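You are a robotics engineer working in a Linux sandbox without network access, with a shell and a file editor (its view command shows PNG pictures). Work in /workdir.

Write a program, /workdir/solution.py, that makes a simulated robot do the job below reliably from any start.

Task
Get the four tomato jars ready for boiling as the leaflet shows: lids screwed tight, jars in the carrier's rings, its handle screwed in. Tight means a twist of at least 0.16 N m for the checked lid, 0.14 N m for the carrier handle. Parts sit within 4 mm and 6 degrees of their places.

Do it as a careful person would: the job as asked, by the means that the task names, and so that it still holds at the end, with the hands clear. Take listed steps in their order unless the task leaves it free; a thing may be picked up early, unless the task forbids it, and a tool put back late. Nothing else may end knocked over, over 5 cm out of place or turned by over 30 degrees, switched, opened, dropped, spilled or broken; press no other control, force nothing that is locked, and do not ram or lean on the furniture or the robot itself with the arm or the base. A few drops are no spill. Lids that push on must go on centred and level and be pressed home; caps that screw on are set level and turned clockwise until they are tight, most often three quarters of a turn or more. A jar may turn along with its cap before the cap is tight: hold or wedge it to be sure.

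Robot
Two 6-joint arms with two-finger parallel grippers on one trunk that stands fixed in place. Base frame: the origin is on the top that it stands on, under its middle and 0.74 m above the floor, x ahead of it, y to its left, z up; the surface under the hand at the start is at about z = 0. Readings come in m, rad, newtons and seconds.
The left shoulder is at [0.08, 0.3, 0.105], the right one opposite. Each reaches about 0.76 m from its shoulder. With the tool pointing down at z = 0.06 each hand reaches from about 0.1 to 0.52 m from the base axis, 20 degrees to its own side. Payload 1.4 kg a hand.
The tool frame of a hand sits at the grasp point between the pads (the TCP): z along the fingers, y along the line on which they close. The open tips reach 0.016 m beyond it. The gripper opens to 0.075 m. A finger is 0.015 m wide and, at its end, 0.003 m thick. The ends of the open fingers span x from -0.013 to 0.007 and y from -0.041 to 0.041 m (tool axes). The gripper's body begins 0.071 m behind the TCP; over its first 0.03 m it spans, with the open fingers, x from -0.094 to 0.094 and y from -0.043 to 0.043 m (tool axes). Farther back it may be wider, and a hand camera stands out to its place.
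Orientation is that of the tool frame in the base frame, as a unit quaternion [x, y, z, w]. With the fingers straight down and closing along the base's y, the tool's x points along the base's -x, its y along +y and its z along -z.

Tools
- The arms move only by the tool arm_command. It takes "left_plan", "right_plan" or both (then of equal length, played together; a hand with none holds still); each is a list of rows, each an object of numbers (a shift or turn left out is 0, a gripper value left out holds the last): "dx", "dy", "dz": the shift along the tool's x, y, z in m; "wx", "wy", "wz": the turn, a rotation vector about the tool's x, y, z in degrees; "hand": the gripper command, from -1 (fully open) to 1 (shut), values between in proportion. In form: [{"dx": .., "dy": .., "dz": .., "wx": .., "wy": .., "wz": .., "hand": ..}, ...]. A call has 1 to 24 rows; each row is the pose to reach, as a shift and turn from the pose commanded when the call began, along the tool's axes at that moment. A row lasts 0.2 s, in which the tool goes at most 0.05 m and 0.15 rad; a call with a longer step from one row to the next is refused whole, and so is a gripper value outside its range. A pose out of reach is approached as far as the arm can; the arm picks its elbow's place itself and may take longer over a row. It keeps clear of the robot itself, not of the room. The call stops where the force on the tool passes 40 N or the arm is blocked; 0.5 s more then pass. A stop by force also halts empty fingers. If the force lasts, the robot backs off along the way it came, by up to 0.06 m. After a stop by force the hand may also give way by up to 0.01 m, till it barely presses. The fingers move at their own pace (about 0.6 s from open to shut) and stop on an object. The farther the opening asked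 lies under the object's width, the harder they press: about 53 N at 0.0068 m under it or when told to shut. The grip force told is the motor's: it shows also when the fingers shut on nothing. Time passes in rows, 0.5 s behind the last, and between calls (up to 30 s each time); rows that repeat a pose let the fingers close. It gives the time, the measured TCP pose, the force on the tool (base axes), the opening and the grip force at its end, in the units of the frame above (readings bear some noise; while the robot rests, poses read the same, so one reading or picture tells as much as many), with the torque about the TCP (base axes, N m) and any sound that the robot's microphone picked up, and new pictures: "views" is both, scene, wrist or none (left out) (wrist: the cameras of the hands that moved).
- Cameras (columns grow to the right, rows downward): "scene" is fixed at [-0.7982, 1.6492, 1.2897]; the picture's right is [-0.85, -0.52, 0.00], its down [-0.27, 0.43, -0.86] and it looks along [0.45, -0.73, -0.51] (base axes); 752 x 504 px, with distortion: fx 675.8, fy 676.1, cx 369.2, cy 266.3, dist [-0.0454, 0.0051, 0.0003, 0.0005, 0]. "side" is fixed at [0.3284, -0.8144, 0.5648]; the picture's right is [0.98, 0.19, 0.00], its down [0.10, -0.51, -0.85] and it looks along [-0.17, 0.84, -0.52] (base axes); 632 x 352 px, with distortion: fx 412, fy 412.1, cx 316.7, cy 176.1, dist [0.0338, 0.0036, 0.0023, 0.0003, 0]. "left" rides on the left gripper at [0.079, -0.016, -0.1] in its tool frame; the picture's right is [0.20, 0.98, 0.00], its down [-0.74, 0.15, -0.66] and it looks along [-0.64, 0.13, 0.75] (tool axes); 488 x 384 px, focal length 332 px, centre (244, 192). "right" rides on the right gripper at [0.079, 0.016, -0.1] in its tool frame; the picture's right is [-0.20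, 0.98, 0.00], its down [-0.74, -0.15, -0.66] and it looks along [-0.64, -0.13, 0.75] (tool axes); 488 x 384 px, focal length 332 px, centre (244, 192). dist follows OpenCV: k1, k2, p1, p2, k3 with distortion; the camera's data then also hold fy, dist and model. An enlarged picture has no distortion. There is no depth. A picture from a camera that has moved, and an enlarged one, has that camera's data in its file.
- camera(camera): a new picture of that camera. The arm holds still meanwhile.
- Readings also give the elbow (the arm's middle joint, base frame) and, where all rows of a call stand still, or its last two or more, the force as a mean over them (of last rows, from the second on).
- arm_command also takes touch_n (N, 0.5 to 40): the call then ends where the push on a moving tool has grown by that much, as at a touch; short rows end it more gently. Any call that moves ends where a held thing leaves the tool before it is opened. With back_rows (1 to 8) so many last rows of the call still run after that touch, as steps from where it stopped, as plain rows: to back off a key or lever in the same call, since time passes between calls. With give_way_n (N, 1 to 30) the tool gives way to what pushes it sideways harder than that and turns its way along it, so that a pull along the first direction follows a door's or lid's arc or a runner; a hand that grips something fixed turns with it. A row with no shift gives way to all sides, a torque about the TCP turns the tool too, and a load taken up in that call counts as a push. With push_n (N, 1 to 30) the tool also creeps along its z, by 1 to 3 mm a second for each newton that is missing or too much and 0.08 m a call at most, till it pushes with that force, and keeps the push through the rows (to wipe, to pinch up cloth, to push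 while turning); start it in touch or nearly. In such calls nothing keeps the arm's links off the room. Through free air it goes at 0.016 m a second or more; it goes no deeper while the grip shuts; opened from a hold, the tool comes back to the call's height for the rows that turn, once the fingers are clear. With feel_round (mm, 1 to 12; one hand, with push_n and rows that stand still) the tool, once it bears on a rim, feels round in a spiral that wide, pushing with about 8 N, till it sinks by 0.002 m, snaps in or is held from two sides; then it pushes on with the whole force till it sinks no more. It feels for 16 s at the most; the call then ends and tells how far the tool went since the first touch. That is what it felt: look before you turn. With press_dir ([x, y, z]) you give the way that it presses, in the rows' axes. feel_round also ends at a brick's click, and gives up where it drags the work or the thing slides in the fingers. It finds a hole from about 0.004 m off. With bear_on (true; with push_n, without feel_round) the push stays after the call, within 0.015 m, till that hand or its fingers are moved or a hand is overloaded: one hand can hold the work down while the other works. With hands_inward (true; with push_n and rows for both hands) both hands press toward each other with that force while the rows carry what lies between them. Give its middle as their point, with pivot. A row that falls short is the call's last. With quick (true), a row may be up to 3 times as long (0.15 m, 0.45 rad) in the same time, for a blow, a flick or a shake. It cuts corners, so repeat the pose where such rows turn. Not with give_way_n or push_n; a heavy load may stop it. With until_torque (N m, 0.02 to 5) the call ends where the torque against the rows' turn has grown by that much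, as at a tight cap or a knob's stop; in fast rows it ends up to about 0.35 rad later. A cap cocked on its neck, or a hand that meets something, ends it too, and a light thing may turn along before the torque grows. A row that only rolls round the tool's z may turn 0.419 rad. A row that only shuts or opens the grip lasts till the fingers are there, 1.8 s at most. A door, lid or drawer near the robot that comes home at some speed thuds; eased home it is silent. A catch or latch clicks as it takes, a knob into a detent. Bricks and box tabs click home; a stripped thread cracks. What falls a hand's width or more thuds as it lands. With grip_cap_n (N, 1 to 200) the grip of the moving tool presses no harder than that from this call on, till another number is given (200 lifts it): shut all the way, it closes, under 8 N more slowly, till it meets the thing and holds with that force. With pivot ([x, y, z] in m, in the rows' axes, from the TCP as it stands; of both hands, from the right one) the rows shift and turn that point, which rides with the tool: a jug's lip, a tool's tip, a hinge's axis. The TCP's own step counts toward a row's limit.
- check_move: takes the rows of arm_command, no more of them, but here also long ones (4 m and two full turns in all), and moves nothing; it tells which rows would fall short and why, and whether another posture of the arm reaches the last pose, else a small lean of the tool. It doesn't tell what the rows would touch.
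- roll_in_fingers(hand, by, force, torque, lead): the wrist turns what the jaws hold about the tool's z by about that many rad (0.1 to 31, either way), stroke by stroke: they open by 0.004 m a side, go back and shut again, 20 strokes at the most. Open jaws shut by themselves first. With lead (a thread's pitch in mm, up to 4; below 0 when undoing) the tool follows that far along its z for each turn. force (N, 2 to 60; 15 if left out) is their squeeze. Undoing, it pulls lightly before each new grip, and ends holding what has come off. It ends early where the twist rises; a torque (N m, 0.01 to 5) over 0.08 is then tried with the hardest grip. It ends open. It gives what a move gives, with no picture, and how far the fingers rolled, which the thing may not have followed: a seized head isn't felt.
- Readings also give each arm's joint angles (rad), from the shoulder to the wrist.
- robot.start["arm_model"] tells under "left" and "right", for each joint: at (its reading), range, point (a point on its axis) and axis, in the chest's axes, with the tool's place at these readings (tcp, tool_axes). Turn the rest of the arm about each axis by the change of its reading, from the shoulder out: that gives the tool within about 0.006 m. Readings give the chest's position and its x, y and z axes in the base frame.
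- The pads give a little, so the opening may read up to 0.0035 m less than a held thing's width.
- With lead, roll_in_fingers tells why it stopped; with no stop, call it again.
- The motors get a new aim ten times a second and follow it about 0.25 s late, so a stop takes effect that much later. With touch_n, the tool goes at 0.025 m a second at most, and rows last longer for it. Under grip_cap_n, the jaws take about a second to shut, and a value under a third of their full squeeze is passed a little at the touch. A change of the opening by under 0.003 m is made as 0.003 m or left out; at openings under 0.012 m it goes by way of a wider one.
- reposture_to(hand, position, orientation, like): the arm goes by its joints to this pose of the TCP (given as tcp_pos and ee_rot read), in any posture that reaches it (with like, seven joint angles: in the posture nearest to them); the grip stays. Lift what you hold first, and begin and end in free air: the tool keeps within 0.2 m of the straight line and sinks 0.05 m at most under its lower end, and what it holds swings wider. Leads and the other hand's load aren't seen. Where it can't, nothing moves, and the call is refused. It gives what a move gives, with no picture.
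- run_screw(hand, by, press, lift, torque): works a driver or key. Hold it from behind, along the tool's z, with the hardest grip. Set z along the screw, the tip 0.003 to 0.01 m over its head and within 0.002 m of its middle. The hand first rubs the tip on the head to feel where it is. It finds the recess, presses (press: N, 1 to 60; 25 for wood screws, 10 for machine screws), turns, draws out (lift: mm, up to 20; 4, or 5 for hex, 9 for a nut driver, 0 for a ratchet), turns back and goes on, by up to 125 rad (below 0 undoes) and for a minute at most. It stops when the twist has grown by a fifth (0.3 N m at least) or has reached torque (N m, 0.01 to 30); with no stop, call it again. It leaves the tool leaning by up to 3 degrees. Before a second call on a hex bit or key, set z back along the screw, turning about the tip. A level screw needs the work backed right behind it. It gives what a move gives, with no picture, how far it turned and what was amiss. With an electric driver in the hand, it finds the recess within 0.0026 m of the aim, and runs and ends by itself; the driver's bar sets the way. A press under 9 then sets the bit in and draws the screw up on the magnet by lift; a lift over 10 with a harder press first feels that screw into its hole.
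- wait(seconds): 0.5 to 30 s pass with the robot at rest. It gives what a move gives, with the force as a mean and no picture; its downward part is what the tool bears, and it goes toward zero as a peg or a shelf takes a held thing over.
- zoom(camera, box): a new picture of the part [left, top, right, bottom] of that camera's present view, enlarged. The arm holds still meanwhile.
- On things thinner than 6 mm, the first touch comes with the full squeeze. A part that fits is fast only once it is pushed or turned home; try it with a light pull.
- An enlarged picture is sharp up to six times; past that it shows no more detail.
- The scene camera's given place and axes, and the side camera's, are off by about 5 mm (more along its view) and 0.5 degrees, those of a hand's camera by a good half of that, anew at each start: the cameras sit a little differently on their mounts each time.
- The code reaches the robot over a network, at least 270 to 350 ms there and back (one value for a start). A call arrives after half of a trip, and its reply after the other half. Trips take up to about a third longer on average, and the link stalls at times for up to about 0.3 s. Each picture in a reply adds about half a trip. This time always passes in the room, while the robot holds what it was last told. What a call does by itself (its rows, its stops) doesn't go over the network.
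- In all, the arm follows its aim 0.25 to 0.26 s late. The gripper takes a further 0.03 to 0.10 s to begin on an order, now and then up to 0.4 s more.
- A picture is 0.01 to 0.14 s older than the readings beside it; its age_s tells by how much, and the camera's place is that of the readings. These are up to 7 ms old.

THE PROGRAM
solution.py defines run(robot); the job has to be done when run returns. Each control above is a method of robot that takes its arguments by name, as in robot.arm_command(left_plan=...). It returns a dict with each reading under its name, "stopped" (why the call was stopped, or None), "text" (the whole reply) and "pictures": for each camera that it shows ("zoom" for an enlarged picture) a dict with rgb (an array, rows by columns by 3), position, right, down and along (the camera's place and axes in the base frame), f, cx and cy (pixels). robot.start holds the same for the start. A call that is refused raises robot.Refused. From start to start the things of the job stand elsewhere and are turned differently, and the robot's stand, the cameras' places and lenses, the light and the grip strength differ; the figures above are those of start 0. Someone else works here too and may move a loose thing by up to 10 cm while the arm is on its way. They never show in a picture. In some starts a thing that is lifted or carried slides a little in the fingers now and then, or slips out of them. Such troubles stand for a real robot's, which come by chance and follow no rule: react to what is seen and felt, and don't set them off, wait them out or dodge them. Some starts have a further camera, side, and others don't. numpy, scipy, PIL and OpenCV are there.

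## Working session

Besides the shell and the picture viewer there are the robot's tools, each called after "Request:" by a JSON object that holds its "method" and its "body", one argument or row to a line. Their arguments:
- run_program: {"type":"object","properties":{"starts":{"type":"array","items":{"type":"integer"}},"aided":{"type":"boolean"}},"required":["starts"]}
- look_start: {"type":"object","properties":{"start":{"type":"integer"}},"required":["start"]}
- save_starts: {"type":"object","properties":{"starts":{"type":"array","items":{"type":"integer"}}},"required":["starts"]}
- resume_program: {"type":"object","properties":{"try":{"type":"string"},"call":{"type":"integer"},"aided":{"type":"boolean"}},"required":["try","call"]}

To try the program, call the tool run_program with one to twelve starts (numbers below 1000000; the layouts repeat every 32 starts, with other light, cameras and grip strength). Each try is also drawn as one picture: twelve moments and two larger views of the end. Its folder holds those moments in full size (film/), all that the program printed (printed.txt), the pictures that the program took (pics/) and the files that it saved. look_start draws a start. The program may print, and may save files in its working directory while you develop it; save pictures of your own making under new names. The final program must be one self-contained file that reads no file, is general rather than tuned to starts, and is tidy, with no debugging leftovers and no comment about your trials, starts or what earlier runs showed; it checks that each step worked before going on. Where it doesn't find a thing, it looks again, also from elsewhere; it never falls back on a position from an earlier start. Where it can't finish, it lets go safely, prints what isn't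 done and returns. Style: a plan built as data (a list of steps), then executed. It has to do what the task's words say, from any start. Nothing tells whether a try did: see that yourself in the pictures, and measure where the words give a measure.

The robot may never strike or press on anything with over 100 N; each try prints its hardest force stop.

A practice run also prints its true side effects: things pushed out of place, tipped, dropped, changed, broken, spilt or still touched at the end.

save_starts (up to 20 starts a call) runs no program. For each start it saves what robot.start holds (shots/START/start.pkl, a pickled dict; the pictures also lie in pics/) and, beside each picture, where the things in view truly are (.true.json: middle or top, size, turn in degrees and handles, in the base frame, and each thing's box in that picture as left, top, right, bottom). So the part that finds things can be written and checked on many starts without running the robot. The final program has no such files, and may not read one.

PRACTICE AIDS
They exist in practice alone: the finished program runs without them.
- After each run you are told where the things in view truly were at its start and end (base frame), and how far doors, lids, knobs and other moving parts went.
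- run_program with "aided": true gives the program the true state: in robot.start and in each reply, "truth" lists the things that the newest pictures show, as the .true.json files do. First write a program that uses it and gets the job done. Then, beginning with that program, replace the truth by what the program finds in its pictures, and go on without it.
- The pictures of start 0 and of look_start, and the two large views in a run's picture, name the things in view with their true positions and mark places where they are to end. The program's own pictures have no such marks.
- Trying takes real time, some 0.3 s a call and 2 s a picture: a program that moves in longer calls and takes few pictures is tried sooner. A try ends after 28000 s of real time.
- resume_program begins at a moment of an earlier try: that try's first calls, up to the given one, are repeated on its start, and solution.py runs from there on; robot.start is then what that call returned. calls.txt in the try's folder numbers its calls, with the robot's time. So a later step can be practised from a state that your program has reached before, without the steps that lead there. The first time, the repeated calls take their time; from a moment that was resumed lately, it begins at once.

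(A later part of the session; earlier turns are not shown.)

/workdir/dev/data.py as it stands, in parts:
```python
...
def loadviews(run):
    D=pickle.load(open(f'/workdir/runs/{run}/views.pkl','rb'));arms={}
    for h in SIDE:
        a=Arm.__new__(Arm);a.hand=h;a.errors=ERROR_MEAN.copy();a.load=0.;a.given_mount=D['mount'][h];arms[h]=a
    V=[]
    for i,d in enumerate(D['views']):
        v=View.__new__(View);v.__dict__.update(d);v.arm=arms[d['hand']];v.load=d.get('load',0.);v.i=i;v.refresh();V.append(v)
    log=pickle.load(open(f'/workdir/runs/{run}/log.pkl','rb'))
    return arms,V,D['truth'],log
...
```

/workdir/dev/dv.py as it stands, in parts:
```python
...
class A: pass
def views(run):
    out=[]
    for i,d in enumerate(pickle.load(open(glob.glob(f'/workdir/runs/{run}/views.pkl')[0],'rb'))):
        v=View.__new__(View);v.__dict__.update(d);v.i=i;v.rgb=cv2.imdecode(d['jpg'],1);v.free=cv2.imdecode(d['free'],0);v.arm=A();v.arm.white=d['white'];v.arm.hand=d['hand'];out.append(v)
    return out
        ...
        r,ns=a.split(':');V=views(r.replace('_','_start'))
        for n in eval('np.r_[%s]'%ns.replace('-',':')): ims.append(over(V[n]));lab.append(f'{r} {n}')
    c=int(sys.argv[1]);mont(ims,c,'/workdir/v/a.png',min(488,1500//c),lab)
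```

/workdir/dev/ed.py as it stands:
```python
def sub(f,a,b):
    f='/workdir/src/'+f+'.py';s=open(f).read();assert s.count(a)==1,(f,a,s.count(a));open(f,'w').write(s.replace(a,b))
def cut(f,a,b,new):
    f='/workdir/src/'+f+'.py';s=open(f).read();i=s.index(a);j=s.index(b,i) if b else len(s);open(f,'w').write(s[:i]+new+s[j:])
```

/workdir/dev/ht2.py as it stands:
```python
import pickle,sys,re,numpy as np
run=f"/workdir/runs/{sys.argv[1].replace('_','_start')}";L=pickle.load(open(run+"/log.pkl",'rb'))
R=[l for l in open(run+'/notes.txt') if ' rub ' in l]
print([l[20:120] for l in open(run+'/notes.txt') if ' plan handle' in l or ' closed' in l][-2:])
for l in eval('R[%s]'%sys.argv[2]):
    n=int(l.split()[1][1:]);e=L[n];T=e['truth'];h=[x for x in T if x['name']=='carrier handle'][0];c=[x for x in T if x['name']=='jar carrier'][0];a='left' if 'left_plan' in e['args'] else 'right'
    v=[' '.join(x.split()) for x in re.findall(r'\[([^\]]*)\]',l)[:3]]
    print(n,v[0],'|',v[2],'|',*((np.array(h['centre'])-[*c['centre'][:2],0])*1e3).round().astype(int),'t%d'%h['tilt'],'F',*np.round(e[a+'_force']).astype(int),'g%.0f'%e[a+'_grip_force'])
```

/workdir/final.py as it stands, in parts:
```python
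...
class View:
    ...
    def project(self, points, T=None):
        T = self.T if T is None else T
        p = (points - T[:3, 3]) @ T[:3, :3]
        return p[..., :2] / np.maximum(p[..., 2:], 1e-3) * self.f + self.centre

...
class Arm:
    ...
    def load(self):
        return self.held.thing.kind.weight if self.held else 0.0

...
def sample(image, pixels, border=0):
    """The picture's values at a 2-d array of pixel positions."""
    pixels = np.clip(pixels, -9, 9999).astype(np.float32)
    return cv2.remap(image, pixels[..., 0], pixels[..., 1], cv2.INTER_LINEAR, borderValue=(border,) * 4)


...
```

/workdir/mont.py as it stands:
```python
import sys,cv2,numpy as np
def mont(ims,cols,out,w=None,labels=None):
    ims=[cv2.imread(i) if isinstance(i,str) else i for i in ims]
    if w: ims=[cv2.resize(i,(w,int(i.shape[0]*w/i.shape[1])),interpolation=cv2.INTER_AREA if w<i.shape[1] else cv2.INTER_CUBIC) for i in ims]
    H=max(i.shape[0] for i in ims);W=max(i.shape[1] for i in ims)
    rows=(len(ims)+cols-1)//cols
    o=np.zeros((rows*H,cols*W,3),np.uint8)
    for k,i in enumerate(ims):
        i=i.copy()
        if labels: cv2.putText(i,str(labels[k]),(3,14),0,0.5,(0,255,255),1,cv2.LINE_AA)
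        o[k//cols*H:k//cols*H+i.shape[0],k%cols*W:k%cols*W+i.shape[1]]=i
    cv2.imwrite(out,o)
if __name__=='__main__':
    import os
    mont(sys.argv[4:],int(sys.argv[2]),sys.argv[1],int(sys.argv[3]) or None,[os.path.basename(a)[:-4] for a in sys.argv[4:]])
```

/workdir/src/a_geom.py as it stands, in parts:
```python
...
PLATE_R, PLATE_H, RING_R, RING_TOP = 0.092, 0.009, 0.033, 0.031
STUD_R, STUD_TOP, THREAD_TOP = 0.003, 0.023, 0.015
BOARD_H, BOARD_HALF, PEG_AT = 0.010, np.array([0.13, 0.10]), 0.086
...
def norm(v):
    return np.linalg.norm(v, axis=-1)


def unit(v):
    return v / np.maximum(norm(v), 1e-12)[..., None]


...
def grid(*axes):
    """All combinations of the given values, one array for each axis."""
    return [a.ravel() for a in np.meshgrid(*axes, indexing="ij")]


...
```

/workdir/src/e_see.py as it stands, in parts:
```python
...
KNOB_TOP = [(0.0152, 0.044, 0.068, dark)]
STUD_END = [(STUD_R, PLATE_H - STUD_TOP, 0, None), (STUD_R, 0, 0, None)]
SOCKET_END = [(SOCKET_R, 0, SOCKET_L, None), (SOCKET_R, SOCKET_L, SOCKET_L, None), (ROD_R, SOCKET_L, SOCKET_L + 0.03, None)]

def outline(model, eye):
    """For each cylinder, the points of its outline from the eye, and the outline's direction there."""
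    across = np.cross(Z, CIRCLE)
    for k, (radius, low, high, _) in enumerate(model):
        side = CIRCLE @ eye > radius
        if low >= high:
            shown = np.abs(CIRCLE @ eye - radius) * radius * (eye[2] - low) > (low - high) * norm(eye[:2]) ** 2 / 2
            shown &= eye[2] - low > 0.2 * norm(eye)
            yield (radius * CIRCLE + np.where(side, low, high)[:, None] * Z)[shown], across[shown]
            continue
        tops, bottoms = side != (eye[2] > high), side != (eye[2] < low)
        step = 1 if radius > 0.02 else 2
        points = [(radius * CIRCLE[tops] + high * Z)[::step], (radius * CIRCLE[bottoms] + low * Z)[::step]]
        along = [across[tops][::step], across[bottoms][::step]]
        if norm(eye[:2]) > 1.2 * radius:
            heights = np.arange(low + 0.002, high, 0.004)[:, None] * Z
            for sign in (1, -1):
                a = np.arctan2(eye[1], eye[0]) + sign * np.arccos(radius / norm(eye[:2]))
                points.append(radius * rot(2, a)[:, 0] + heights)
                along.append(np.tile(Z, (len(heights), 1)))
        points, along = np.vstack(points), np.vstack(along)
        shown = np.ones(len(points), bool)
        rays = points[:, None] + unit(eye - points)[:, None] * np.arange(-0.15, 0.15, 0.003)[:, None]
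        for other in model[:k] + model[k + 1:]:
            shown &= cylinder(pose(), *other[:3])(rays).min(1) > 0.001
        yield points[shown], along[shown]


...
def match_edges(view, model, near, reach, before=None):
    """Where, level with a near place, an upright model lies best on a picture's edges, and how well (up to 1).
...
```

Request:
{"method": "run_program", "body": {
  "starts": [5,22,26,29,3,7],
  "aided": true
}}

```text
start 5: the program ran to its end; ended at 1129 s after 600 calls; force stops 0; side effects: bm handle is still touched; picture: runs/025_start5/film.png
truly, at the start (base frame, m): jar carrier middle [0.35, 0.117, 0.016], turned -69.0 degrees; tomato jar middle [0.215, 0.48, 0.051], turned 96.0 degrees; tomato jar middle [0.236, 0.305, 0.051], turned -85.0 degrees; tomato jar middle [0.343, 0.442, 0.051], turned 93.0 degrees; tomato jar middle [0.345, 0.362, 0.051], turned 75.0 degrees; checked lid middle [0.244, -0.075, 0.016], turned -92.0 degrees; checked lid middle [0.272, -0.216, 0.016], turned -100.0 degrees; checked lid middle [0.362, -0.089, 0.016], turned 59.0 degrees; checked lid middle [0.433, -0.228, 0.014], turned -59.0 degrees; carrier handle middle [0.449, -0.125, 0.02], turned -40.0 degrees; jar board middle [0.337, 0.39, 0.005], turned -86.0 degrees; lid board middle [0.327, -0.128, 0.011], turned -92.0 degrees; preserves leaflet middle [0.595, 0.127, 0.133], turned -90.0 degrees; trivet base middle [0.575, 0.467, 0.011], turned -90.0 degrees; press pan middle [0.2, 0.127, -0.194], turned -90.0 degrees; stave board middle [0.215, 0.417, -0.252], turned -90.0 degrees
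truly, at the end (base frame, m): jar carrier middle [0.345, 0.116, 0.016], turned -72.0 degrees; tomato jar middle [0.295, 0.144, 0.05], turned 80.0 degrees; tomato jar middle [0.395, 0.091, 0.05], turned -12.0 degrees; tomato jar middle [0.37, 0.167, 0.05], turned -105.0 degrees; tomato jar middle [0.318, 0.065, 0.05], turned 20.0 degrees; checked lid middle [0.244, -0.075, 0.016], turned -92.0 degrees; checked lid middle [0.272, -0.216, 0.016], turned -100.0 degrees; checked lid middle [0.362, -0.089, 0.016], turned 59.0 degrees; checked lid middle [0.433, -0.228, 0.014], turned -59.0 degrees; carrier handle middle [0.349, 0.117, 0.091], turned 57.0 degrees; preserves leaflet middle [0.595, 0.127, 0.133], turned -90.0 degrees; jar board middle [0.337, 0.39, 0.005], turned -86.0 degrees; lid board middle [0.327, -0.128, 0.011], turned -92.0 degrees; trivet base middle [0.575, 0.467, 0.011], turned -90.0 degrees; press pan middle [0.2, 0.127, -0.194], turned -90.0 degrees
Trying to stand jar 4 in its ring: the left arm has no room for the jar.
Trying to stand jar 4 in its ring: the left arm has no room for the jar.
Trying to stand jar 4 in its ring: the jar did not go into its place.
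Traceback (most recent call last):
  File "/workdir/dev/devrun.py", line 50, in run
    try: job(cell)
         ~~~^^^^^^
  File "/workdir/dev/x6.py", line 14, in run
    set_on_stud(cell,arm,cell.TT);print('seated')
    ~~~~~~~~~~~^^^^^^^^^^^^^^^^^^
  File "/workdir/src/i_skill.py", line 220, in set_on_stud
    raise Trouble("the handle did not find its stud")
c_arm.Trouble: the handle did not find its stud

t 1128 cpu 86

start 22: the program ran to its end; ended at 1045 s after 517 calls; force stops 0; side effects: bm handle is still touched; picture: runs/025_start22/film.png
truly, at the start (base frame, m): jar carrier middle [0.262, 0.027, 0.016], turned 15.0 degrees; tomato jar middle [0.297, 0.333, 0.051], turned 129.0 degrees; tomato jar middle [0.208, 0.373, 0.051], turned -175.0 degrees; tomato jar middle [0.422, 0.324, 0.051], turned 0.0 degrees; tomato jar middle [0.382, 0.208, 0.051], turned -36.0 degrees; checked lid middle [0.404, -0.326, 0.016], turned 176.0 degrees; checked lid middle [0.221, -0.253, 0.016], turned -116.0 degrees; checked lid middle [0.195, -0.168, 0.016], turned -2.0 degrees; checked lid middle [0.415, -0.169, 0.016], turned -13.0 degrees; carrier handle middle [0.382, -0.259, 0.024], turned 1.0 degrees; jar board middle [0.335, 0.277, 0.005], turned -90.0 degrees; lid board middle [0.311, -0.243, 0.011], turned -90.0 degrees; trivet base middle [0.575, 0.367, 0.011], turned -90.0 degrees; preserves leaflet middle [0.59, 0.01, 0.133], turned -91.0 degrees
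truly, at the end (base frame, m): jar carrier middle [0.331, 0.061, 0.016], turned 16.0 degrees; tomato jar middle [0.223, -0.01, 0.041], turned -109.0 degrees; tomato jar middle [0.201, 0.067, 0.041], turned -18.0 degrees; tomato jar middle [0.28, 0.088, 0.05], turned -105.0 degrees; tomato jar middle [0.305, 0.012, 0.05], turned -126.0 degrees; checked lid middle [0.404, -0.326, 0.016], turned 176.0 degrees; checked lid middle [0.221, -0.253, 0.016], turned -116.0 degrees; checked lid middle [0.195, -0.168, 0.016], turned -2.0 degrees; checked lid middle [0.415, -0.169, 0.016], turned -13.0 degrees; carrier handle middle [0.249, 0.044, 0.079], turned -59.0 degrees; jar board middle [0.335, 0.277, 0.005], turned -90.0 degrees; lid board middle [0.311, -0.243, 0.011], turned -90.0 degrees; preserves leaflet middle [0.59, 0.01, 0.133], turned -91.0 degrees; press pan middle [0.2, 0.027, -0.194], turned -90.0 degrees
Trying to stand jar 1 in its ring: the jar does not sit in its place.
Trying to see if the jar has got to its place: the jar does not sit in its place.
Trying to stand jar 1 in its ring: the jar slipped out of the fingers.
Trying to stand jar 2 in its ring: the jar does not sit in its place.
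Trying to see if the jar has got to its place: the jar does not sit in its place.
seated
t 1045 cpu 72

start 26: the program ran to its end; ended at 585 s after 328 calls; force stops 0; side effects: bm handle is still touched; picture: runs/025_start26/film.png
truly, at the start (base frame, m): jar carrier middle [0.259, 0.065, 0.016], turned -83.0 degrees; tomato jar middle [0.252, 0.4, 0.051], turned 99.0 degrees; tomato jar middle [0.25, 0.292, 0.051], turned -36.0 degrees; tomato jar middle [0.389, 0.422, 0.051], turned -100.0 degrees; tomato jar middle [0.361, 0.282, 0.051], turned 24.0 degrees; checked lid middle [0.201, -0.091, 0.016], turned -144.0 degrees; checked lid middle [0.16, -0.24, 0.013], turned 91.0 degrees; checked lid middle [0.343, -0.122, 0.016], turned 45.0 degrees; checked lid middle [0.329, -0.273, 0.015], turned 18.0 degrees; carrier handle middle [0.416, -0.215, 0.02], turned -61.0 degrees; jar board middle [0.285, 0.327, 0.005], turned -90.0 degrees; lid board middle [0.298, -0.167, 0.011], turned -93.0 degrees; trivet base middle [0.525, 0.417, 0.011], turned -90.0 degrees; preserves leaflet middle [0.545, 0.077, 0.133], turned -90.0 degrees
truly, at the end (base frame, m): jar carrier middle [0.254, 0.065, 0.016], turned -85.0 degrees; tomato jar middle [0.291, 0.11, 0.05], turned 134.0 degrees; tomato jar middle [0.297, 0.029, 0.05], turned 22.0 degrees; tomato jar middle [0.209, 0.1, 0.05], turned 173.0 degrees; tomato jar middle [0.217, 0.023, 0.05], turned 111.0 degrees; checked lid middle [0.201, -0.091, 0.016], turned -144.0 degrees; checked lid middle [0.16, -0.24, 0.013], turned 91.0 degrees; checked lid middle [0.343, -0.122, 0.016], turned 45.0 degrees; checked lid middle [0.329, -0.273, 0.015], turned 18.0 degrees; carrier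 handle middle [0.258, 0.066, 0.091], turned 153.0 degrees; jar board middle [0.285, 0.327, 0.005], turned -90.0 degrees; lid board middle [0.298, -0.167, 0.011], turned -93.0 degrees; preserves leaflet middle [0.545, 0.077, 0.133], turned -90.0 degrees; trivet base middle [0.525, 0.417, 0.011], turned -90.0 degrees
Traceback (most recent call last):
  File "/workdir/dev/devrun.py", line 50, in run
    try: job(cell)
         ~~~^^^^^^
  File "/workdir/dev/x6.py", line 14, in run
    set_on_stud(cell,arm,cell.TT);print('seated')
    ~~~~~~~~~~~^^^^^^^^^^^^^^^^^^
  File "/workdir/src/i_skill.py", line 220, in set_on_stud
    raise Trouble("the handle did not find its stud")
c_arm.Trouble: the handle did not find its stud

t 584 cpu 43

start 29: the program ran to its end; ended at 1477 s after 657 calls; force stops 0; side effects: bm handle is still touched; picture: runs/025_start29/film.png
truly, at the start (base frame, m): jar carrier middle [0.24, 0.095, 0.016], turned -87.0 degrees; tomato jar middle [0.144, 0.345, 0.028], turned 89.0 degrees; tomato jar middle [0.338, 0.379, 0.051], turned -171.0 degrees; tomato jar middle [0.443, 0.546, 0.027], turned -3.0 degrees; tomato jar middle [0.362, 0.213, 0.028], turned 178.0 degrees; checked lid middle [0.25, -0.073, 0.016], turned -90.0 degrees; checked lid middle [0.22, -0.21, 0.015], turned -97.0 degrees; checked lid middle [0.433, -0.131, 0.017], turned -121.0 degrees; checked lid middle [0.298, -0.177, 0.016], turned 18.0 degrees; carrier handle middle [0.435, -0.219, 0.019], turned -35.0 degrees; jar board middle [0.335, 0.377, 0.005], turned -90.0 degrees; lid board middle [0.335, -0.123, 0.011], turned -90.0 degrees; trivet base middle [0.575, 0.467, 0.011], turned -90.0 degrees; preserves leaflet middle [0.591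, 0.099, 0.133], turned -88.0 degrees
truly, at the end (base frame, m): jar carrier middle [0.24, 0.095, 0.016], turned -87.0 degrees; tomato jar middle [0.196, 0.135, 0.05], turned 10.0 degrees; tomato jar middle [0.281, 0.058, 0.05], turned 122.0 degrees; tomato jar middle [0.277, 0.137, 0.05], turned -34.0 degrees; tomato jar middle [0.2, 0.052, 0.05], turned 56.0 degrees; checked lid middle [0.25, -0.073, 0.016], turned -90.0 degrees; checked lid middle [0.22, -0.21, 0.015], turned -97.0 degrees; checked lid middle [0.433, -0.131, 0.017], turned -121.0 degrees; checked lid middle [0.298, -0.177, 0.016], turned 18.0 degrees; carrier handle middle [0.239, 0.096, 0.091], turned -79.0 degrees; lid board middle [0.335, -0.123, 0.011], turned -90.0 degrees; jar board middle [0.335, 0.377, 0.005], turned -90.0 degrees; preserves leaflet middle [0.591, 0.099, 0.133], turned -88.0 degrees
Trying to stand jar 2 in its ring: the jar was stopped on its way down.
Trying to put the jar down: the jar was stopped on its way down.
Trying to put the jar down: the jar was stopped on its way down.
Trying to put the jar down: the jar was stopped on its way down.
Trying to stand jar 3 in its ring: the jar is no longer where it was.
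Traceback (most recent call last):
  File "/workdir/dev/devrun.py", line 50, in run
    try: job(cell)
         ~~~^^^^^^
  File "/workdir/dev/x6.py", line 14, in run
    set_on_stud(cell,arm,cell.TT);print('seated')
    ~~~~~~~~~~~^^^^^^^^^^^^^^^^^^
  File "/workdir/src/i_skill.py", line 220, in set_on_stud
    raise Trouble("the handle did not find its stud")
c_arm.Trouble: the handle did not find its stud

t 1476 cpu 335

start 3: the program ran to its end; ended at 615 s after 341 calls; force stops 0; side effects: bm handle is still touched; picture: runs/025_start3/film.png
truly, at the start (base frame, m): jar carrier middle [0.335, 0.127, 0.016], turned -90.0 degrees; tomato jar middle [0.304, 0.451, 0.051], turned -14.0 degrees; tomato jar middle [0.228, 0.357, 0.051], turned -14.0 degrees; tomato jar middle [0.326, 0.369, 0.051], turned -2.0 degrees; tomato jar middle [0.409, 0.374, 0.051], turned 77.0 degrees; checked lid middle [0.257, -0.018, 0.015], turned -96.0 degrees; checked lid middle [0.067, -0.124, 0.006], turned 107.0 degrees; checked lid middle [0.453, -0.207, 0.015], turned -2.0 degrees; checked lid middle [0.34, -0.173, 0.016], turned -30.0 degrees; carrier handle middle [0.396, -0.022, 0.02], turned 178.0 degrees; jar board middle [0.324, 0.394, 0.005], turned -86.0 degrees; lid board middle [0.335, -0.123, 0.011], turned -90.0 degrees; preserves leaflet middle [0.587, 0.101, 0.133], turned -91.0 degrees; trivet base middle [0.575, 0.467, 0.011], turned -90.0 degrees; pressure plate middle [0.325, -0.251, -0.244], turned -90.0 degrees; brass washer middle [0.235, -0.253, -0.25], turned -90.0 degrees
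truly, at the end (base frame, m): jar carrier middle [0.334, 0.126, 0.016], turned -91.0 degrees; tomato jar middle [0.292, 0.166, 0.05], turned -30.0 degrees; tomato jar middle [0.375, 0.167, 0.05], turned 46.0 degrees; tomato jar middle [0.373, 0.086, 0.05], turned 102.0 degrees; tomato jar middle [0.292, 0.086, 0.05], turned 24.0 degrees; checked lid middle [0.257, -0.018, 0.015], turned -96.0 degrees; checked lid middle [0.067, -0.124, 0.006], turned 107.0 degrees; checked lid middle [0.453, -0.207, 0.015], turned -2.0 degrees; checked lid middle [0.34, -0.173, 0.016], turned -30.0 degrees; carrier handle middle [0.335, 0.128, 0.091], turned -132.0 degrees; jar board middle [0.324, 0.394, 0.005], turned -86.0 degrees; preserves leaflet middle [0.587, 0.101, 0.133], turned -91.0 degrees; lid board middle [0.335, -0.123, 0.011], turned -90.0 degrees; trivet base middle [0.575, 0.467, 0.011], turned -90.0 degrees
Traceback (most recent call last):
  File "/workdir/dev/devrun.py", line 50, in run
    try: job(cell)
         ~~~^^^^^^
  File "/workdir/dev/x6.py", line 14, in run
    set_on_stud(cell,arm,cell.TT);print('seated')
    ~~~~~~~~~~~^^^^^^^^^^^^^^^^^^
  File "/workdir/src/i_skill.py", line 220, in set_on_stud
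    raise Trouble("the handle did not find its stud")
c_arm.Trouble: the handle did not find its stud

t 615 cpu 45

start 7: the program ran to its end; ended at 624 s after 293 calls; force stops 0; side effects: bm handle is still touched; picture: runs/025_start7/film.png
truly, at the start (base frame, m): jar carrier middle [0.322, -0.145, 0.016], turned 171.0 degrees; tomato jar middle [0.219, 0.196, 0.051], turned -113.0 degrees; tomato jar middle [0.12, -0.092, 0.028], turned -76.0 degrees; tomato jar middle [0.333, 0.203, 0.051], turned 26.0 degrees; tomato jar middle [0.236, 0.076, 0.051], turned 80.0 degrees; checked lid middle [0.16, -0.279, 0.013], turned 122.0 degrees; checked lid middle [0.025, -0.449, 0.006], turned 172.0 degrees; checked lid middle [0.399, -0.323, 0.016], turned 86.0 degrees; checked lid middle [0.293, -0.465, 0.016], turned 74.0 degrees; carrier handle middle [0.383, -0.396, 0.02], turned -47.0 degrees; lid board middle [0.285, -0.373, 0.011], turned -90.0 degrees; trivet base middle [0.525, 0.217, 0.011], turned -90.0 degrees; preserves leaflet middle [0.545, -0.123, 0.133], turned -90.0 degrees; jar board middle [0.277, 0.129, 0.005], turned -86.0 degrees
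truly, at the end (base frame, m): jar carrier middle [0.332, -0.07, 0.016], turned 171.0 degrees; tomato jar middle [0.365, -0.117, 0.05], turned 120.0 degrees; tomato jar middle [0.287, -0.105, 0.05], turned -21.0 degrees; tomato jar middle [0.274, -0.185, 0.041], turned 116.0 degrees; tomato jar middle [0.357, -0.189, 0.041], turned 35.0 degrees; checked lid middle [0.16, -0.28, 0.012], turned 120.0 degrees; checked lid middle [0.025, -0.449, 0.006], turned 172.0 degrees; checked lid middle [0.4, -0.324, 0.016], turned 87.0 degrees; checked lid middle [0.296, -0.467, 0.016], turned 75.0 degrees; carrier handle middle [0.32, -0.148, 0.179], turned -120.0 degrees; preserves leaflet middle [0.545, -0.123, 0.133], turned -90.0 degrees; jar board middle [0.277, 0.129, 0.005], turned -86.0 degrees; lid board middle [0.287, -0.376, 0.011], turned -89.0 degrees; trivet base middle [0.525, 0.217, 0.011], turned -90.0 degrees
Traceback (most recent call last):
  File "/workdir/dev/devrun.py", line 50, in run
    try: job(cell)
         ~~~^^^^^^
  File "/workdir/dev/x6.py", line 14, in run
    set_on_stud(cell,arm,cell.TT);print('seated')
    ~~~~~~~~~~~^^^^^^^^^^^^^^^^^^
  File "/workdir/src/i_skill.py", line 183, in set_on_stud
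    empty, stud = watch_stud(cell, arm, T)
                  ~~~~~~~~~~^^^^^^^^^^^^^^
  File "/workdir/src/i_skill.py", line 177, in watch_stud
    raise Trouble("did not get to see the stud")
c_arm.Trouble: did not get to see the stud

t 623 cpu 76
```

```bash
cd /workdir && for s in 5 26 29 3; do grep " stud \[" runs/025_start$s/notes.txt | cut -c1-120; grep " socket" runs/025_start$s/notes.txt | sed 's/.*socket . \[//; s/ *0\. *\]/:/' | tr -s ' ' | tr '\n' '|'; echo; done;  python3 dev/ht2.py 025_3 :12; python3 dev/ht2.py 025_26 :8
```

```text
 974.4 c482 v167 stud [350 116  23] [-1  0  0] [-24  89 254] 0.41
 3.6 -0.3 8. ] 0.28|2.2 0.1: 0.32|0.5 0.1: 0.36| 0.8 -1.5: 0.37|-0.6 1.1: 0.36|-0.7 1.2: 0.37|-0.6 1.5: 0.24| 4.2 -0.8: 0.24| 1.8 -0.3: 0.35| 1.1 -0.: 0.38| 0.4 -2.1: 0.4|-2. 2.9: 0.23|-2.1 2.9: 0.19| 4.1 -0.7: 0.26| 1.8 -0.5: 0.31|-0.1 -1.5: 0.4| 0.2 -0.2: 0.32| 0.3 -1.4: 0.39|-1.4 1.5: 0.31|-2.1 -0.9: 0.27|-1.4 1.2: 0.27|
 443.4 c222 v74 stud [259  67  23] [0 0 0] [ -1  92 253] 0.41
2.4 0.6 8. ] 0.2|-0.5 1.4: 0.18|2.3 2.: 0.21| 0.6 -0.1: 0.27|-0. 0.4: 0.32|-0.3 -0.3: 0.31|-0.4 -0.8: 0.32|-2.4 1.2: 0.2|2.3 1.: 0.2|-0.4 -1.2: 0.29|-1.3 -3.2: 0.27|-1.4 1.2: 0.25|-0.9 1.1: 0.26|-1.2 0.3: 0.24|-1.6 0.4: 0.27|-1.2 0.: 0.25|-0.8 -0.6: 0.28|-1.5 0.3: 0.25|-1.1 -0.3: 0.26|-0.6 -0.3: 0.26|-0.8 1.5: 0.28|
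1353.2 c567 v175 stud [240  96  23] [1 1 0] [-19  74 257] 0.59
-5. 2.1 8. ] 0.28|-0.6 1.9: 0.22| 1.6 -0.8: 0.24| 1.6 -1.6: 0.24| 1.5 -2.4: 0.27| 0.5 -3.2: 0.25| 1.6 -1.2: 0.25| 2.1 -1.: 0.26| 2.7 -3.4: 0.25| 1.9 -2.9: 0.26| 1.1 -2.4: 0.23|2. 0.1: 0.25| 0.7 -2.: 0.25|-0.1 -3.4: 0.26| 1.7 -0.2: 0.25| 1.9 -0.9: 0.25| 1.5 -1.4: 0.26| 1. -2.4: 0.25| 0.3 -1.8: 0.26| 1.4 -1.3: 0.26| 1.1 -1.6: 0.25|
 462.6 c228 v77 stud [335 128  23] [ 0 -1  0] [ -1  92 253] 0.44
6.4 4.6 8. ] 0.21|-0.1 1.5: 0.23|3.7 6.7: 0.22|1.2 0.6: 0.24| 0.6 -0.3: 0.29|0.1 0.6: 0.28| 0.1 -0.: 0.3|0.3 0.4: 0.28| 0.2 -0.2: 0.27|0.1 0.1: 0.28|0.3 0.3: 0.28|0.4 0.: 0.28|0.3 0.1: 0.29|-0.1 1.2: 0.23|4.2 4.5: 0.22|1.3 0.4: 0.25|-0. -0.3: 0.28|-0.1 -0.2: 0.27|-0. -0.3: 0.28|0.3 0.1: 0.27| 0.3 -0.4: 0.28|
[' handle[395 -20  23] t86 h-74 err[-0.8  1.9  3.4] tt83 ty178 0.6 right 5 None\n', 'ed r[410.3 -71.7  31.7] F[-0.3  0.1  0.2] M0.02 w30.7 g58\n']
237 0. 0. | -0.8 -2. 6.1 | -2 0 93 t1 F 0 0 2 g58
238 0. 0. | -0.4 -1.8 2.3 | -1 1 89 t1 F -1 1 2 g57
239 0. 0. | -0.3 -2.1 -1.8 | -1 1 85 t1 F 0 0 1 g58
240 0. 0. | 0.7 -2.4 -3. | 0 0 84 t0 F -2 -4 3 g58
241 0. 0. | 0.9 -2.6 -3.1 | 0 0 84 t0 F -2 0 4 g58
244 0. 0. | -0.4 0.1 5.7 | 2 4 92 t2 F 0 0 0 g59
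245 0. 0. | -0.3 0.4 4.3 | 3 5 91 t2 F -2 -4 0 g58
246 0. 0. | -0.4 0.1 4.1 | 3 5 91 t3 F 0 -3 2 g58
249 0. 0. | 0.1 -1.9 5.6 | 1 0 92 t2 F -1 1 1 g59
250 0. 0. | 0.2 -0.8 4.2 | 1 1 91 t2 F -1 -1 2 g58
251 0. 0. | 0.3 -0.3 4. | 2 2 91 t2 F 0 0 3 g59
254 0. 0. | -0.6 -1.8 6.2 | 0 -1 93 t2 F 0 -2 1 g58
[' handle[ 416 -215   20] t85 h-165 err[ 0.5  0.4 -0.1] tt83 ty-61 0.6 right 7 None\n', 'ed r[ 357.1 -230.4   28.5] F[-3.  -0.6  0.1] M0.02 w30.7 g53\n']
231 0. 0. | -0.1 -0.7 6.6 | 0 0 91 t1 F 1 -1 1 g53
232 0. 0. | -0. -0.5 4. | 0 0 88 t1 F -1 0 2 g52
233 0. 0. | -0.1 -0.5 0.6 | -1 0 85 t0 F 0 2 0 g53
234 0. 0. | -0.1 -0.8 -0.6 | 0 0 84 t0 F 0 -1 3 g52
235 0. 0. | 0.7 -1.1 -0.6 | 0 0 84 t0 F -2 1 4 g53
238 0. 0. | -1. -0.8 6.6 | 3 0 91 t2 F 0 -1 1 g52
239 0. 0. | 0.2 -0.8 6.2 | 3 1 91 t2 F -1 -1 5 g53
242 0. 0. | 0.2 -0.1 7.4 | 2 0 92 t1 F -1 1 0 g53
```

```bash
cd /workdir/dev && cat > sv.py <<'EOF'
from dv import *
import re,e_see
ims=[];lab=[]
for a in sys.argv[1:]:
    r,ns=a.split(':');run=r.replace('_','_start');V=views(run)
    l=[l for l in open(f'/workdir/runs/{run}/notes.txt') if ' stud [' in l][-1];k=int(l.split()[2][1:])-1
    near=np.array(re.findall(r'\[([^\]]*)\]',l)[0].split(),float)/1e3;near[2]=STUD_TOP;stud,sc=match_edges(V[k],STUD_END,near,.008)
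    for n in eval('np.r_[%s]'%ns):
        v=V[k+n];m=SOCKET_END if n else STUD_END;p,s=match_edges(v,m,stud,.018,V[k]) if n else (stud,sc)
        im=np.ascontiguousarray(v.rgb[...,::-1]).copy()
        for b in m:
            for P,_ in outline([b],v.T[:3,3]-p):
                for u in v.project(p+P): cv2.circle(im,(int(round(u[0])),int(round(u[1]))),1,(0,255,0),-1)
        ims.append(im);lab.append(f'{r} {n} {((p-stud)*1e3).round(1)[:2]} {s:.2f}')
mont(ims,3,'/workdir/v/a.png',488,lab)
EOF
python3 sv.py 025_3:0,2,6 025_26:0,2,6 025_29:0,2,6
```

```text
(no output)
```

View /workdir/v/a.png

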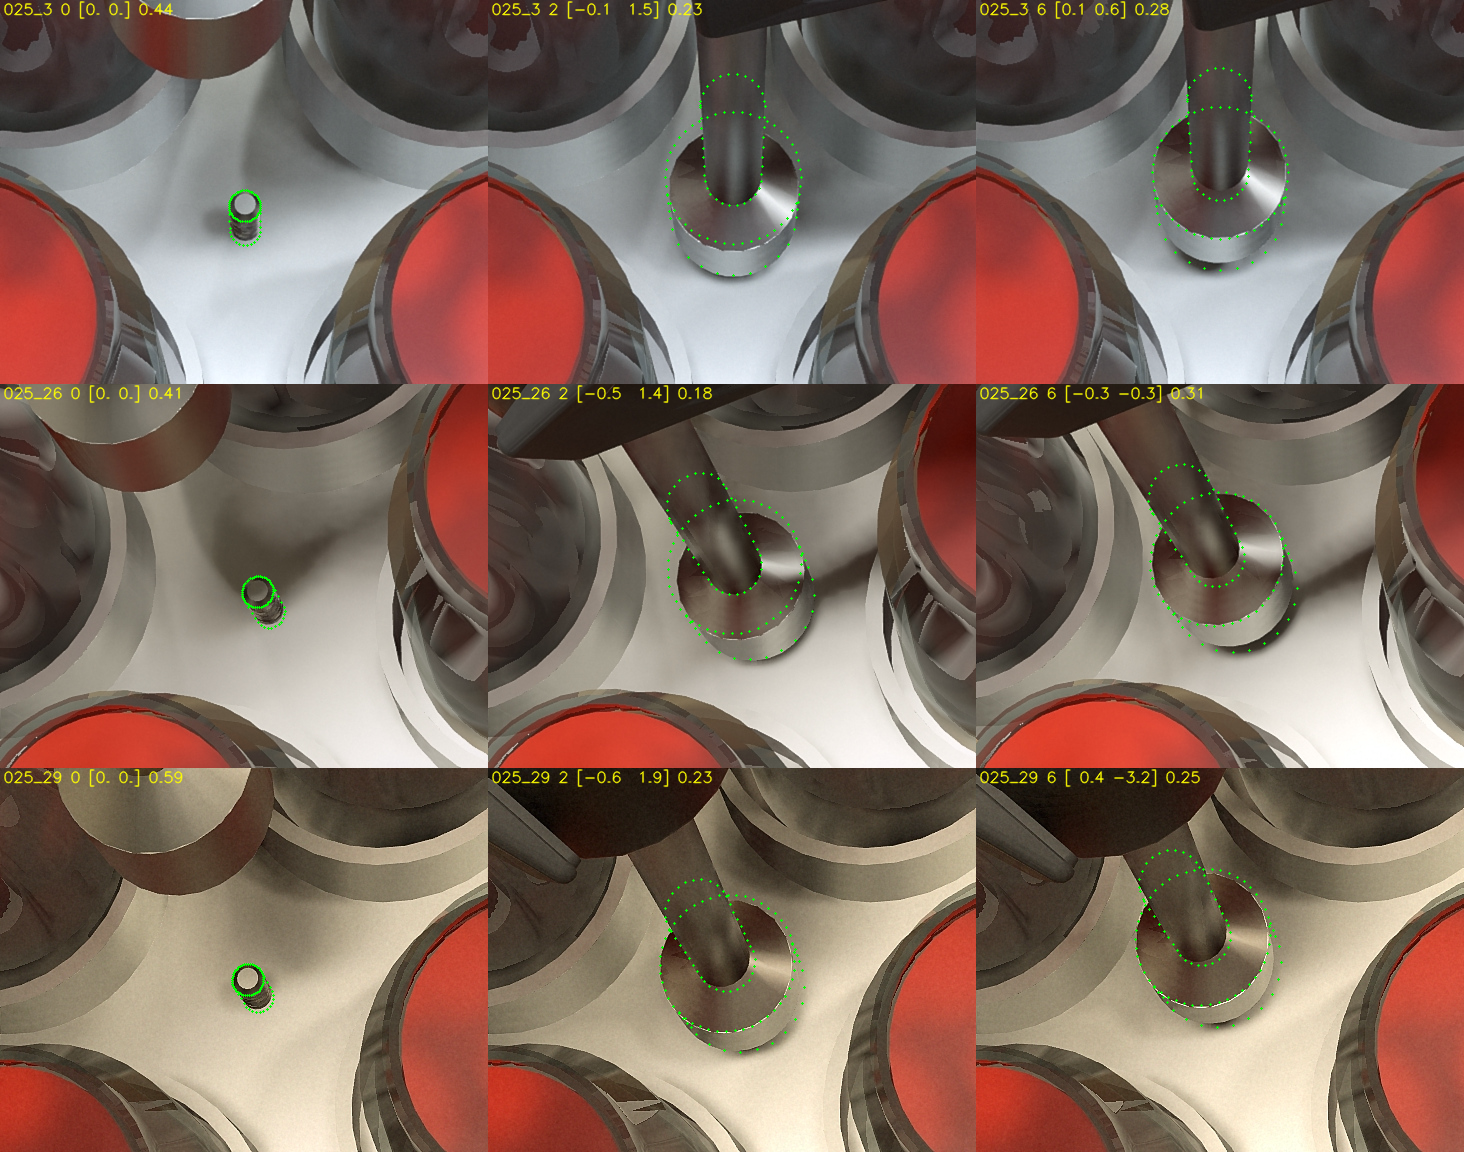

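```bash
cd /workdir/dev && cat > /tmp/t.py <<'EOF'
import sys;sys.path.insert(0,'/workdir/dev')
from dv import *
import re
ims=[]
def sl(v):
    l=cv2.GaussianBlur(np.log(v.rgb.astype(np.float32).mean(-1)+40),(0,0),.8);return np.dstack(np.gradient(l)[::-1])*5
def sc(v,S,P,A):
    w=unit(v.project(P+1e-4*A)-v.project(P));t=sample(S,v.project(P));return ((np.abs((t*w[...,::-1]*[1,-1]).sum(-1))-np.abs((t*w).sum(-1)))/(norm(t)+.4)).mean(1)
for r in ('3','26','29'):
    run='025_start'+r;V=views(run)
    l=[l for l in open(f'/workdir/runs/{run}/notes.txt') if ' stud [' in l][-1];k=int(l.split()[2][1:])-1
    near=np.array(re.findall(r'\[([^\]]*)\]',l)[0].split(),float)/1e3;v=V[k];S=sl(v);A=np.cross(Z,CIRCLE)
    def circ(v,S,z,rs,sel=slice(None)):
        x,y,R=grid(np.arange(-3,3,.1)/1e3,np.arange(-3,3,.1)/1e3,np.array(rs)/1e3);C=np.column_stack([near[0]+x,near[1]+y,0*x+z/1e3])
        s=sc(v,S,C[:,None]+R[:,None,None]*CIRCLE[sel],A[sel]);i=s.argmax();return np.array([x[i],y[i],R[i]])*1e3,round(float(s[i]),2)
    eye=v.T[:3,3]-near;front=CIRCLE@eye>0;print(r,eye[:2]/eye[2])
    print(' flat',circ(v,S,22,np.arange(1.6,2.4,.1)),'outer',circ(v,S,22,np.arange(2.6,3.4,.1),~front),'base',circ(v,S,9,np.arange(2.6,3.4,.1),front))
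    u=v.project(near).astype(int);ims.append(cv2.resize(v.rgb[u[1]-30:u[1]+50,u[0]-40:u[0]+40,::-1],None,fx=5,fy=5,interpolation=2))
    v=V[k+2];S=sl(v)
    print(' bottom15',circ(v,S,15,np.arange(11.2,12.4,.15),front),'top30',circ(v,S,30,np.arange(11.2,12.4,.15)),'rod33',circ(v,S,33,np.arange(4.6,5.4,.1),front))
mont(ims,3,'/workdir/v/a.png',None,['']*3)
EOF
python3 /tmp/t.py
```

```text
3 [-0.01  0.36]
 flat (array([-0.4, -1.1,  2. ]), 0.66) outer (array([ 0. , -0.7,  2.6]), 0.55) base (array([-0.4, -0.9,  2.6]), 0.61)
 bottom15 (array([-0.6 , -1.  , 11.95]), 0.42) top30 (array([-0.6, -1.1, 11.8]), 0.4) rod33 (array([-0.5, -1.4,  4.7]), 0.53)
26 [-0.01  0.36]
 flat (array([-0.2, -0.8,  2. ]), 0.49) outer (array([ 0.3, -0.3,  2.6]), 0.43) base (array([-0.2, -1.1,  3. ]), 0.69)
 bottom15 (array([-0.7, -0.1, 11.8]), 0.41) top30 (array([-0.7, -1. , 11.8]), 0.39) rod33 (array([-0.5, -1.7,  5. ]), 0.56)
29 [-0.08  0.29]
 flat (array([ 0.5, -0.5,  2. ]), 0.77) outer (array([ 0.4, -0.1,  3. ]), 0.75) base (array([ 0.6, -0.8,  3.1]), 0.72)
 bottom15 (array([ 1.3, -0.9, 12.4]), 0.37) top30 (array([ 1.1, -1. , 12.1]), 0.4) rod33 (array([ 1.2, -1.6,  5.1]), 0.62)
```

View /workdir/v/a.png

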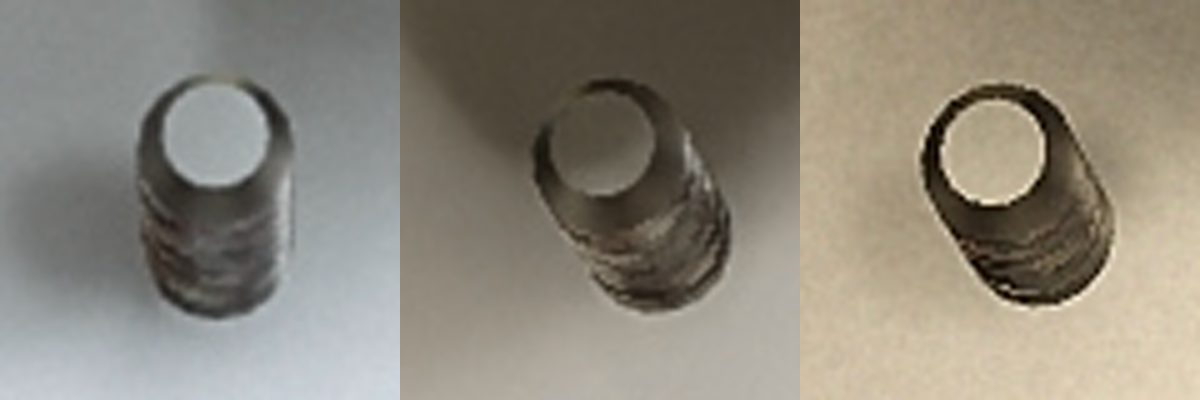

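```bash
cd /workdir/dev && python3 - <<'EOF'
from ed import *
sub('a_geom','STUD_R, STUD_TOP, THREAD_TOP = 0.003, 0.023, 0.015','STUD_TOP, THREAD_TOP = 0.022, 0.015')
cut('e_see','STUD_END =','\n\ndef outline','''STUD_END = [(0.003, PLATE_H - STUD_TOP, -0.0012, None), (0.002, 0, 0, None)]
SOCKET_END = [(0.0119, 0, 0.0147, None), (0.0119, 0.0147, 0.0147, None), (ROD_R, 0.02, 0.04, None)]
''')
EOF
cat > sv2.py <<'EOF'
from dv import *
import re
for r in sys.argv[1:]:
    run=r.replace('_','_start');V=views(run);L=pickle.load(open(f'/workdir/runs/{run}/log.pkl','rb'))
    l=[l for l in open(f'/workdir/runs/{run}/notes.txt') if ' stud [' in l][-1];k=int(l.split()[2][1:])-1
    near=np.array(re.findall(r'\[([^\]]*)\]',l)[0].split(),float)/1e3;near[2]=STUD_TOP;stud,sc=match_edges(V[k],STUD_END,near,.008);print(r,'%.2f'%sc,end=': ')
    for v in V[k+2:]:
        p,s=match_edges(v,SOCKET_END,stud,.018,V[k]);p2,s2=match_edges(v,SOCKET_END,stud-.007*Z,.018,V[k]);h=[x for x in v.truth if x['name']=='carrier handle'][0]
        z=h['centre'][2]*1e3
        print(f"{'IN%.0f '%z if z<90 else ''}{((p2 if z<86 else p)-stud)[0]*1e3:.1f},{((p2 if z<86 else p)-stud)[1]*1e3:.1f}({s*100:.0f}/{s2*100:.0f})t{h['tilt']}",end=' ')
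    print()
EOF
python3 sv2.py 025_3 025_26 025_29 025_5 025_22; grep " stud \[" ../runs/025_start7/notes.txt
```

```text
025_3 0.71: IN84 -0.2,-0.1(37/46)t0 3.6,5.4(33/27)t3 1.4,-0.1(35/30)t2 0.6,-1.1(39/26)t2 0.2,-0.2(40/27)t1 0.0,-1.0(41/27)t1 0.3,-0.6(38/23)t2 0.2,-0.9(37/24)t2 0.2,-0.8(38/25)t2 0.2,-0.9(40/25)t2 0.4,-1.1(38/25)t2 0.2,-0.8(39/26)t2 IN84 -0.2,-0.5(35/47)t0 4.2,3.8(32/25)t2 1.9,-0.4(34/25)t2 -0.1,-1.3(38/25)t2 0.1,-0.9(38/25)t2 0.2,-1.0(40/25)t2 0.5,-0.6(36/25)t2 0.5,-1.3(38/25)t2 
025_26 0.58: IN84 -0.5,-0.3(33/46)t0 2.3,0.3(35/27)t2 0.9,-0.9(45/29)t1 0.0,-0.6(47/31)t1 -0.3,-1.2(49/29)t1 -0.2,-1.8(46/26)t1 IN84 -2.4,-0.5(36/49)t0 2.4,-0.2(36/31)t2 -0.2,-2.0(48/26)t1 -1.1,-2.4(44/29)t1 -1.4,0.5(45/25)t0 -0.8,0.3(45/25)t0 -1.4,-0.5(43/28)t1 -1.6,-0.6(45/27)t1 -1.2,-0.9(45/29)t1 -0.8,-1.5(46/28)t1 -1.8,-0.8(42/29)t1 -1.3,-1.1(43/27)t1 -0.7,-1.1(45/29)t1 -0.7,0.4(44/27)t1 
025_29 0.84: -0.1,1.6(38/34)t1 2.2,-1.1(34/30)t2 2.3,-1.8(34/28)t3 2.0,-2.6(36/30)t3 1.0,-3.7(33/27)t3 1.9,-2.1(32/28)t3 2.4,-1.8(32/26)t4 3.1,-4.3(31/25)t5 2.5,-3.2(34/26)t4 1.3,-2.7(30/28)t4 2.3,-0.5(33/29)t3 0.9,-2.9(32/27)t4 0.6,-3.9(32/29)t3 1.9,-1.1(32/28)t3 1.9,-1.4(33/28)t3 1.9,-1.8(33/27)t4 1.5,-2.7(32/28)t4 0.9,-2.1(35/28)t3 1.7,-2.1(34/28)t3 1.6,-1.8(32/26)t3 
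025_5 0.61: 2.5,-0.6(43/29)t1 0.7,-0.8(48/31)t1 1.0,-2.2(39/25)t1 -0.5,0.4(46/25)t0 -0.6,0.4(45/25)t0 IN84 -0.5,-0.1(42/48)t0 4.1,-1.5(39/28)t3 2.0,-1.3(37/23)t1 1.2,-0.7(33/23)t1 0.6,-2.7(34/22)t1 IN86 -2.3,2.1(43/43)t1 IN84 -1.8,0.0(39/49)t0 4.4,-1.5(34/26)t3 2.2,-1.1(44/30)t2 0.0,-2.4(45/28)t1 0.4,-1.1(49/28)t1 0.4,-2.2(36/22)t1 -1.3,0.7(48/30)t1 -2.0,-1.8(45/31)t1 -1.3,0.3(47/32)t1 
025_22 0.20: IN79 8.2,-1.5(24/30)t4 8.0,-4.8(30/26)t5 8.3,-4.6(32/28)t4 IN79 6.3,-2.6(20/25)t5 
 615.3 c289 v91 stud [ 321 -153   23] [ 1 -3  0] [ -2  73 257] 0.13
 618.7 c291 v92 stud [ 320 -156   23] [-1 -6  0] [-135   36  375] 0.13
 623.4 c293 v93 stud [ 314 -153   23] [-6 -2  0] [ 65  38 260] 0.13
```

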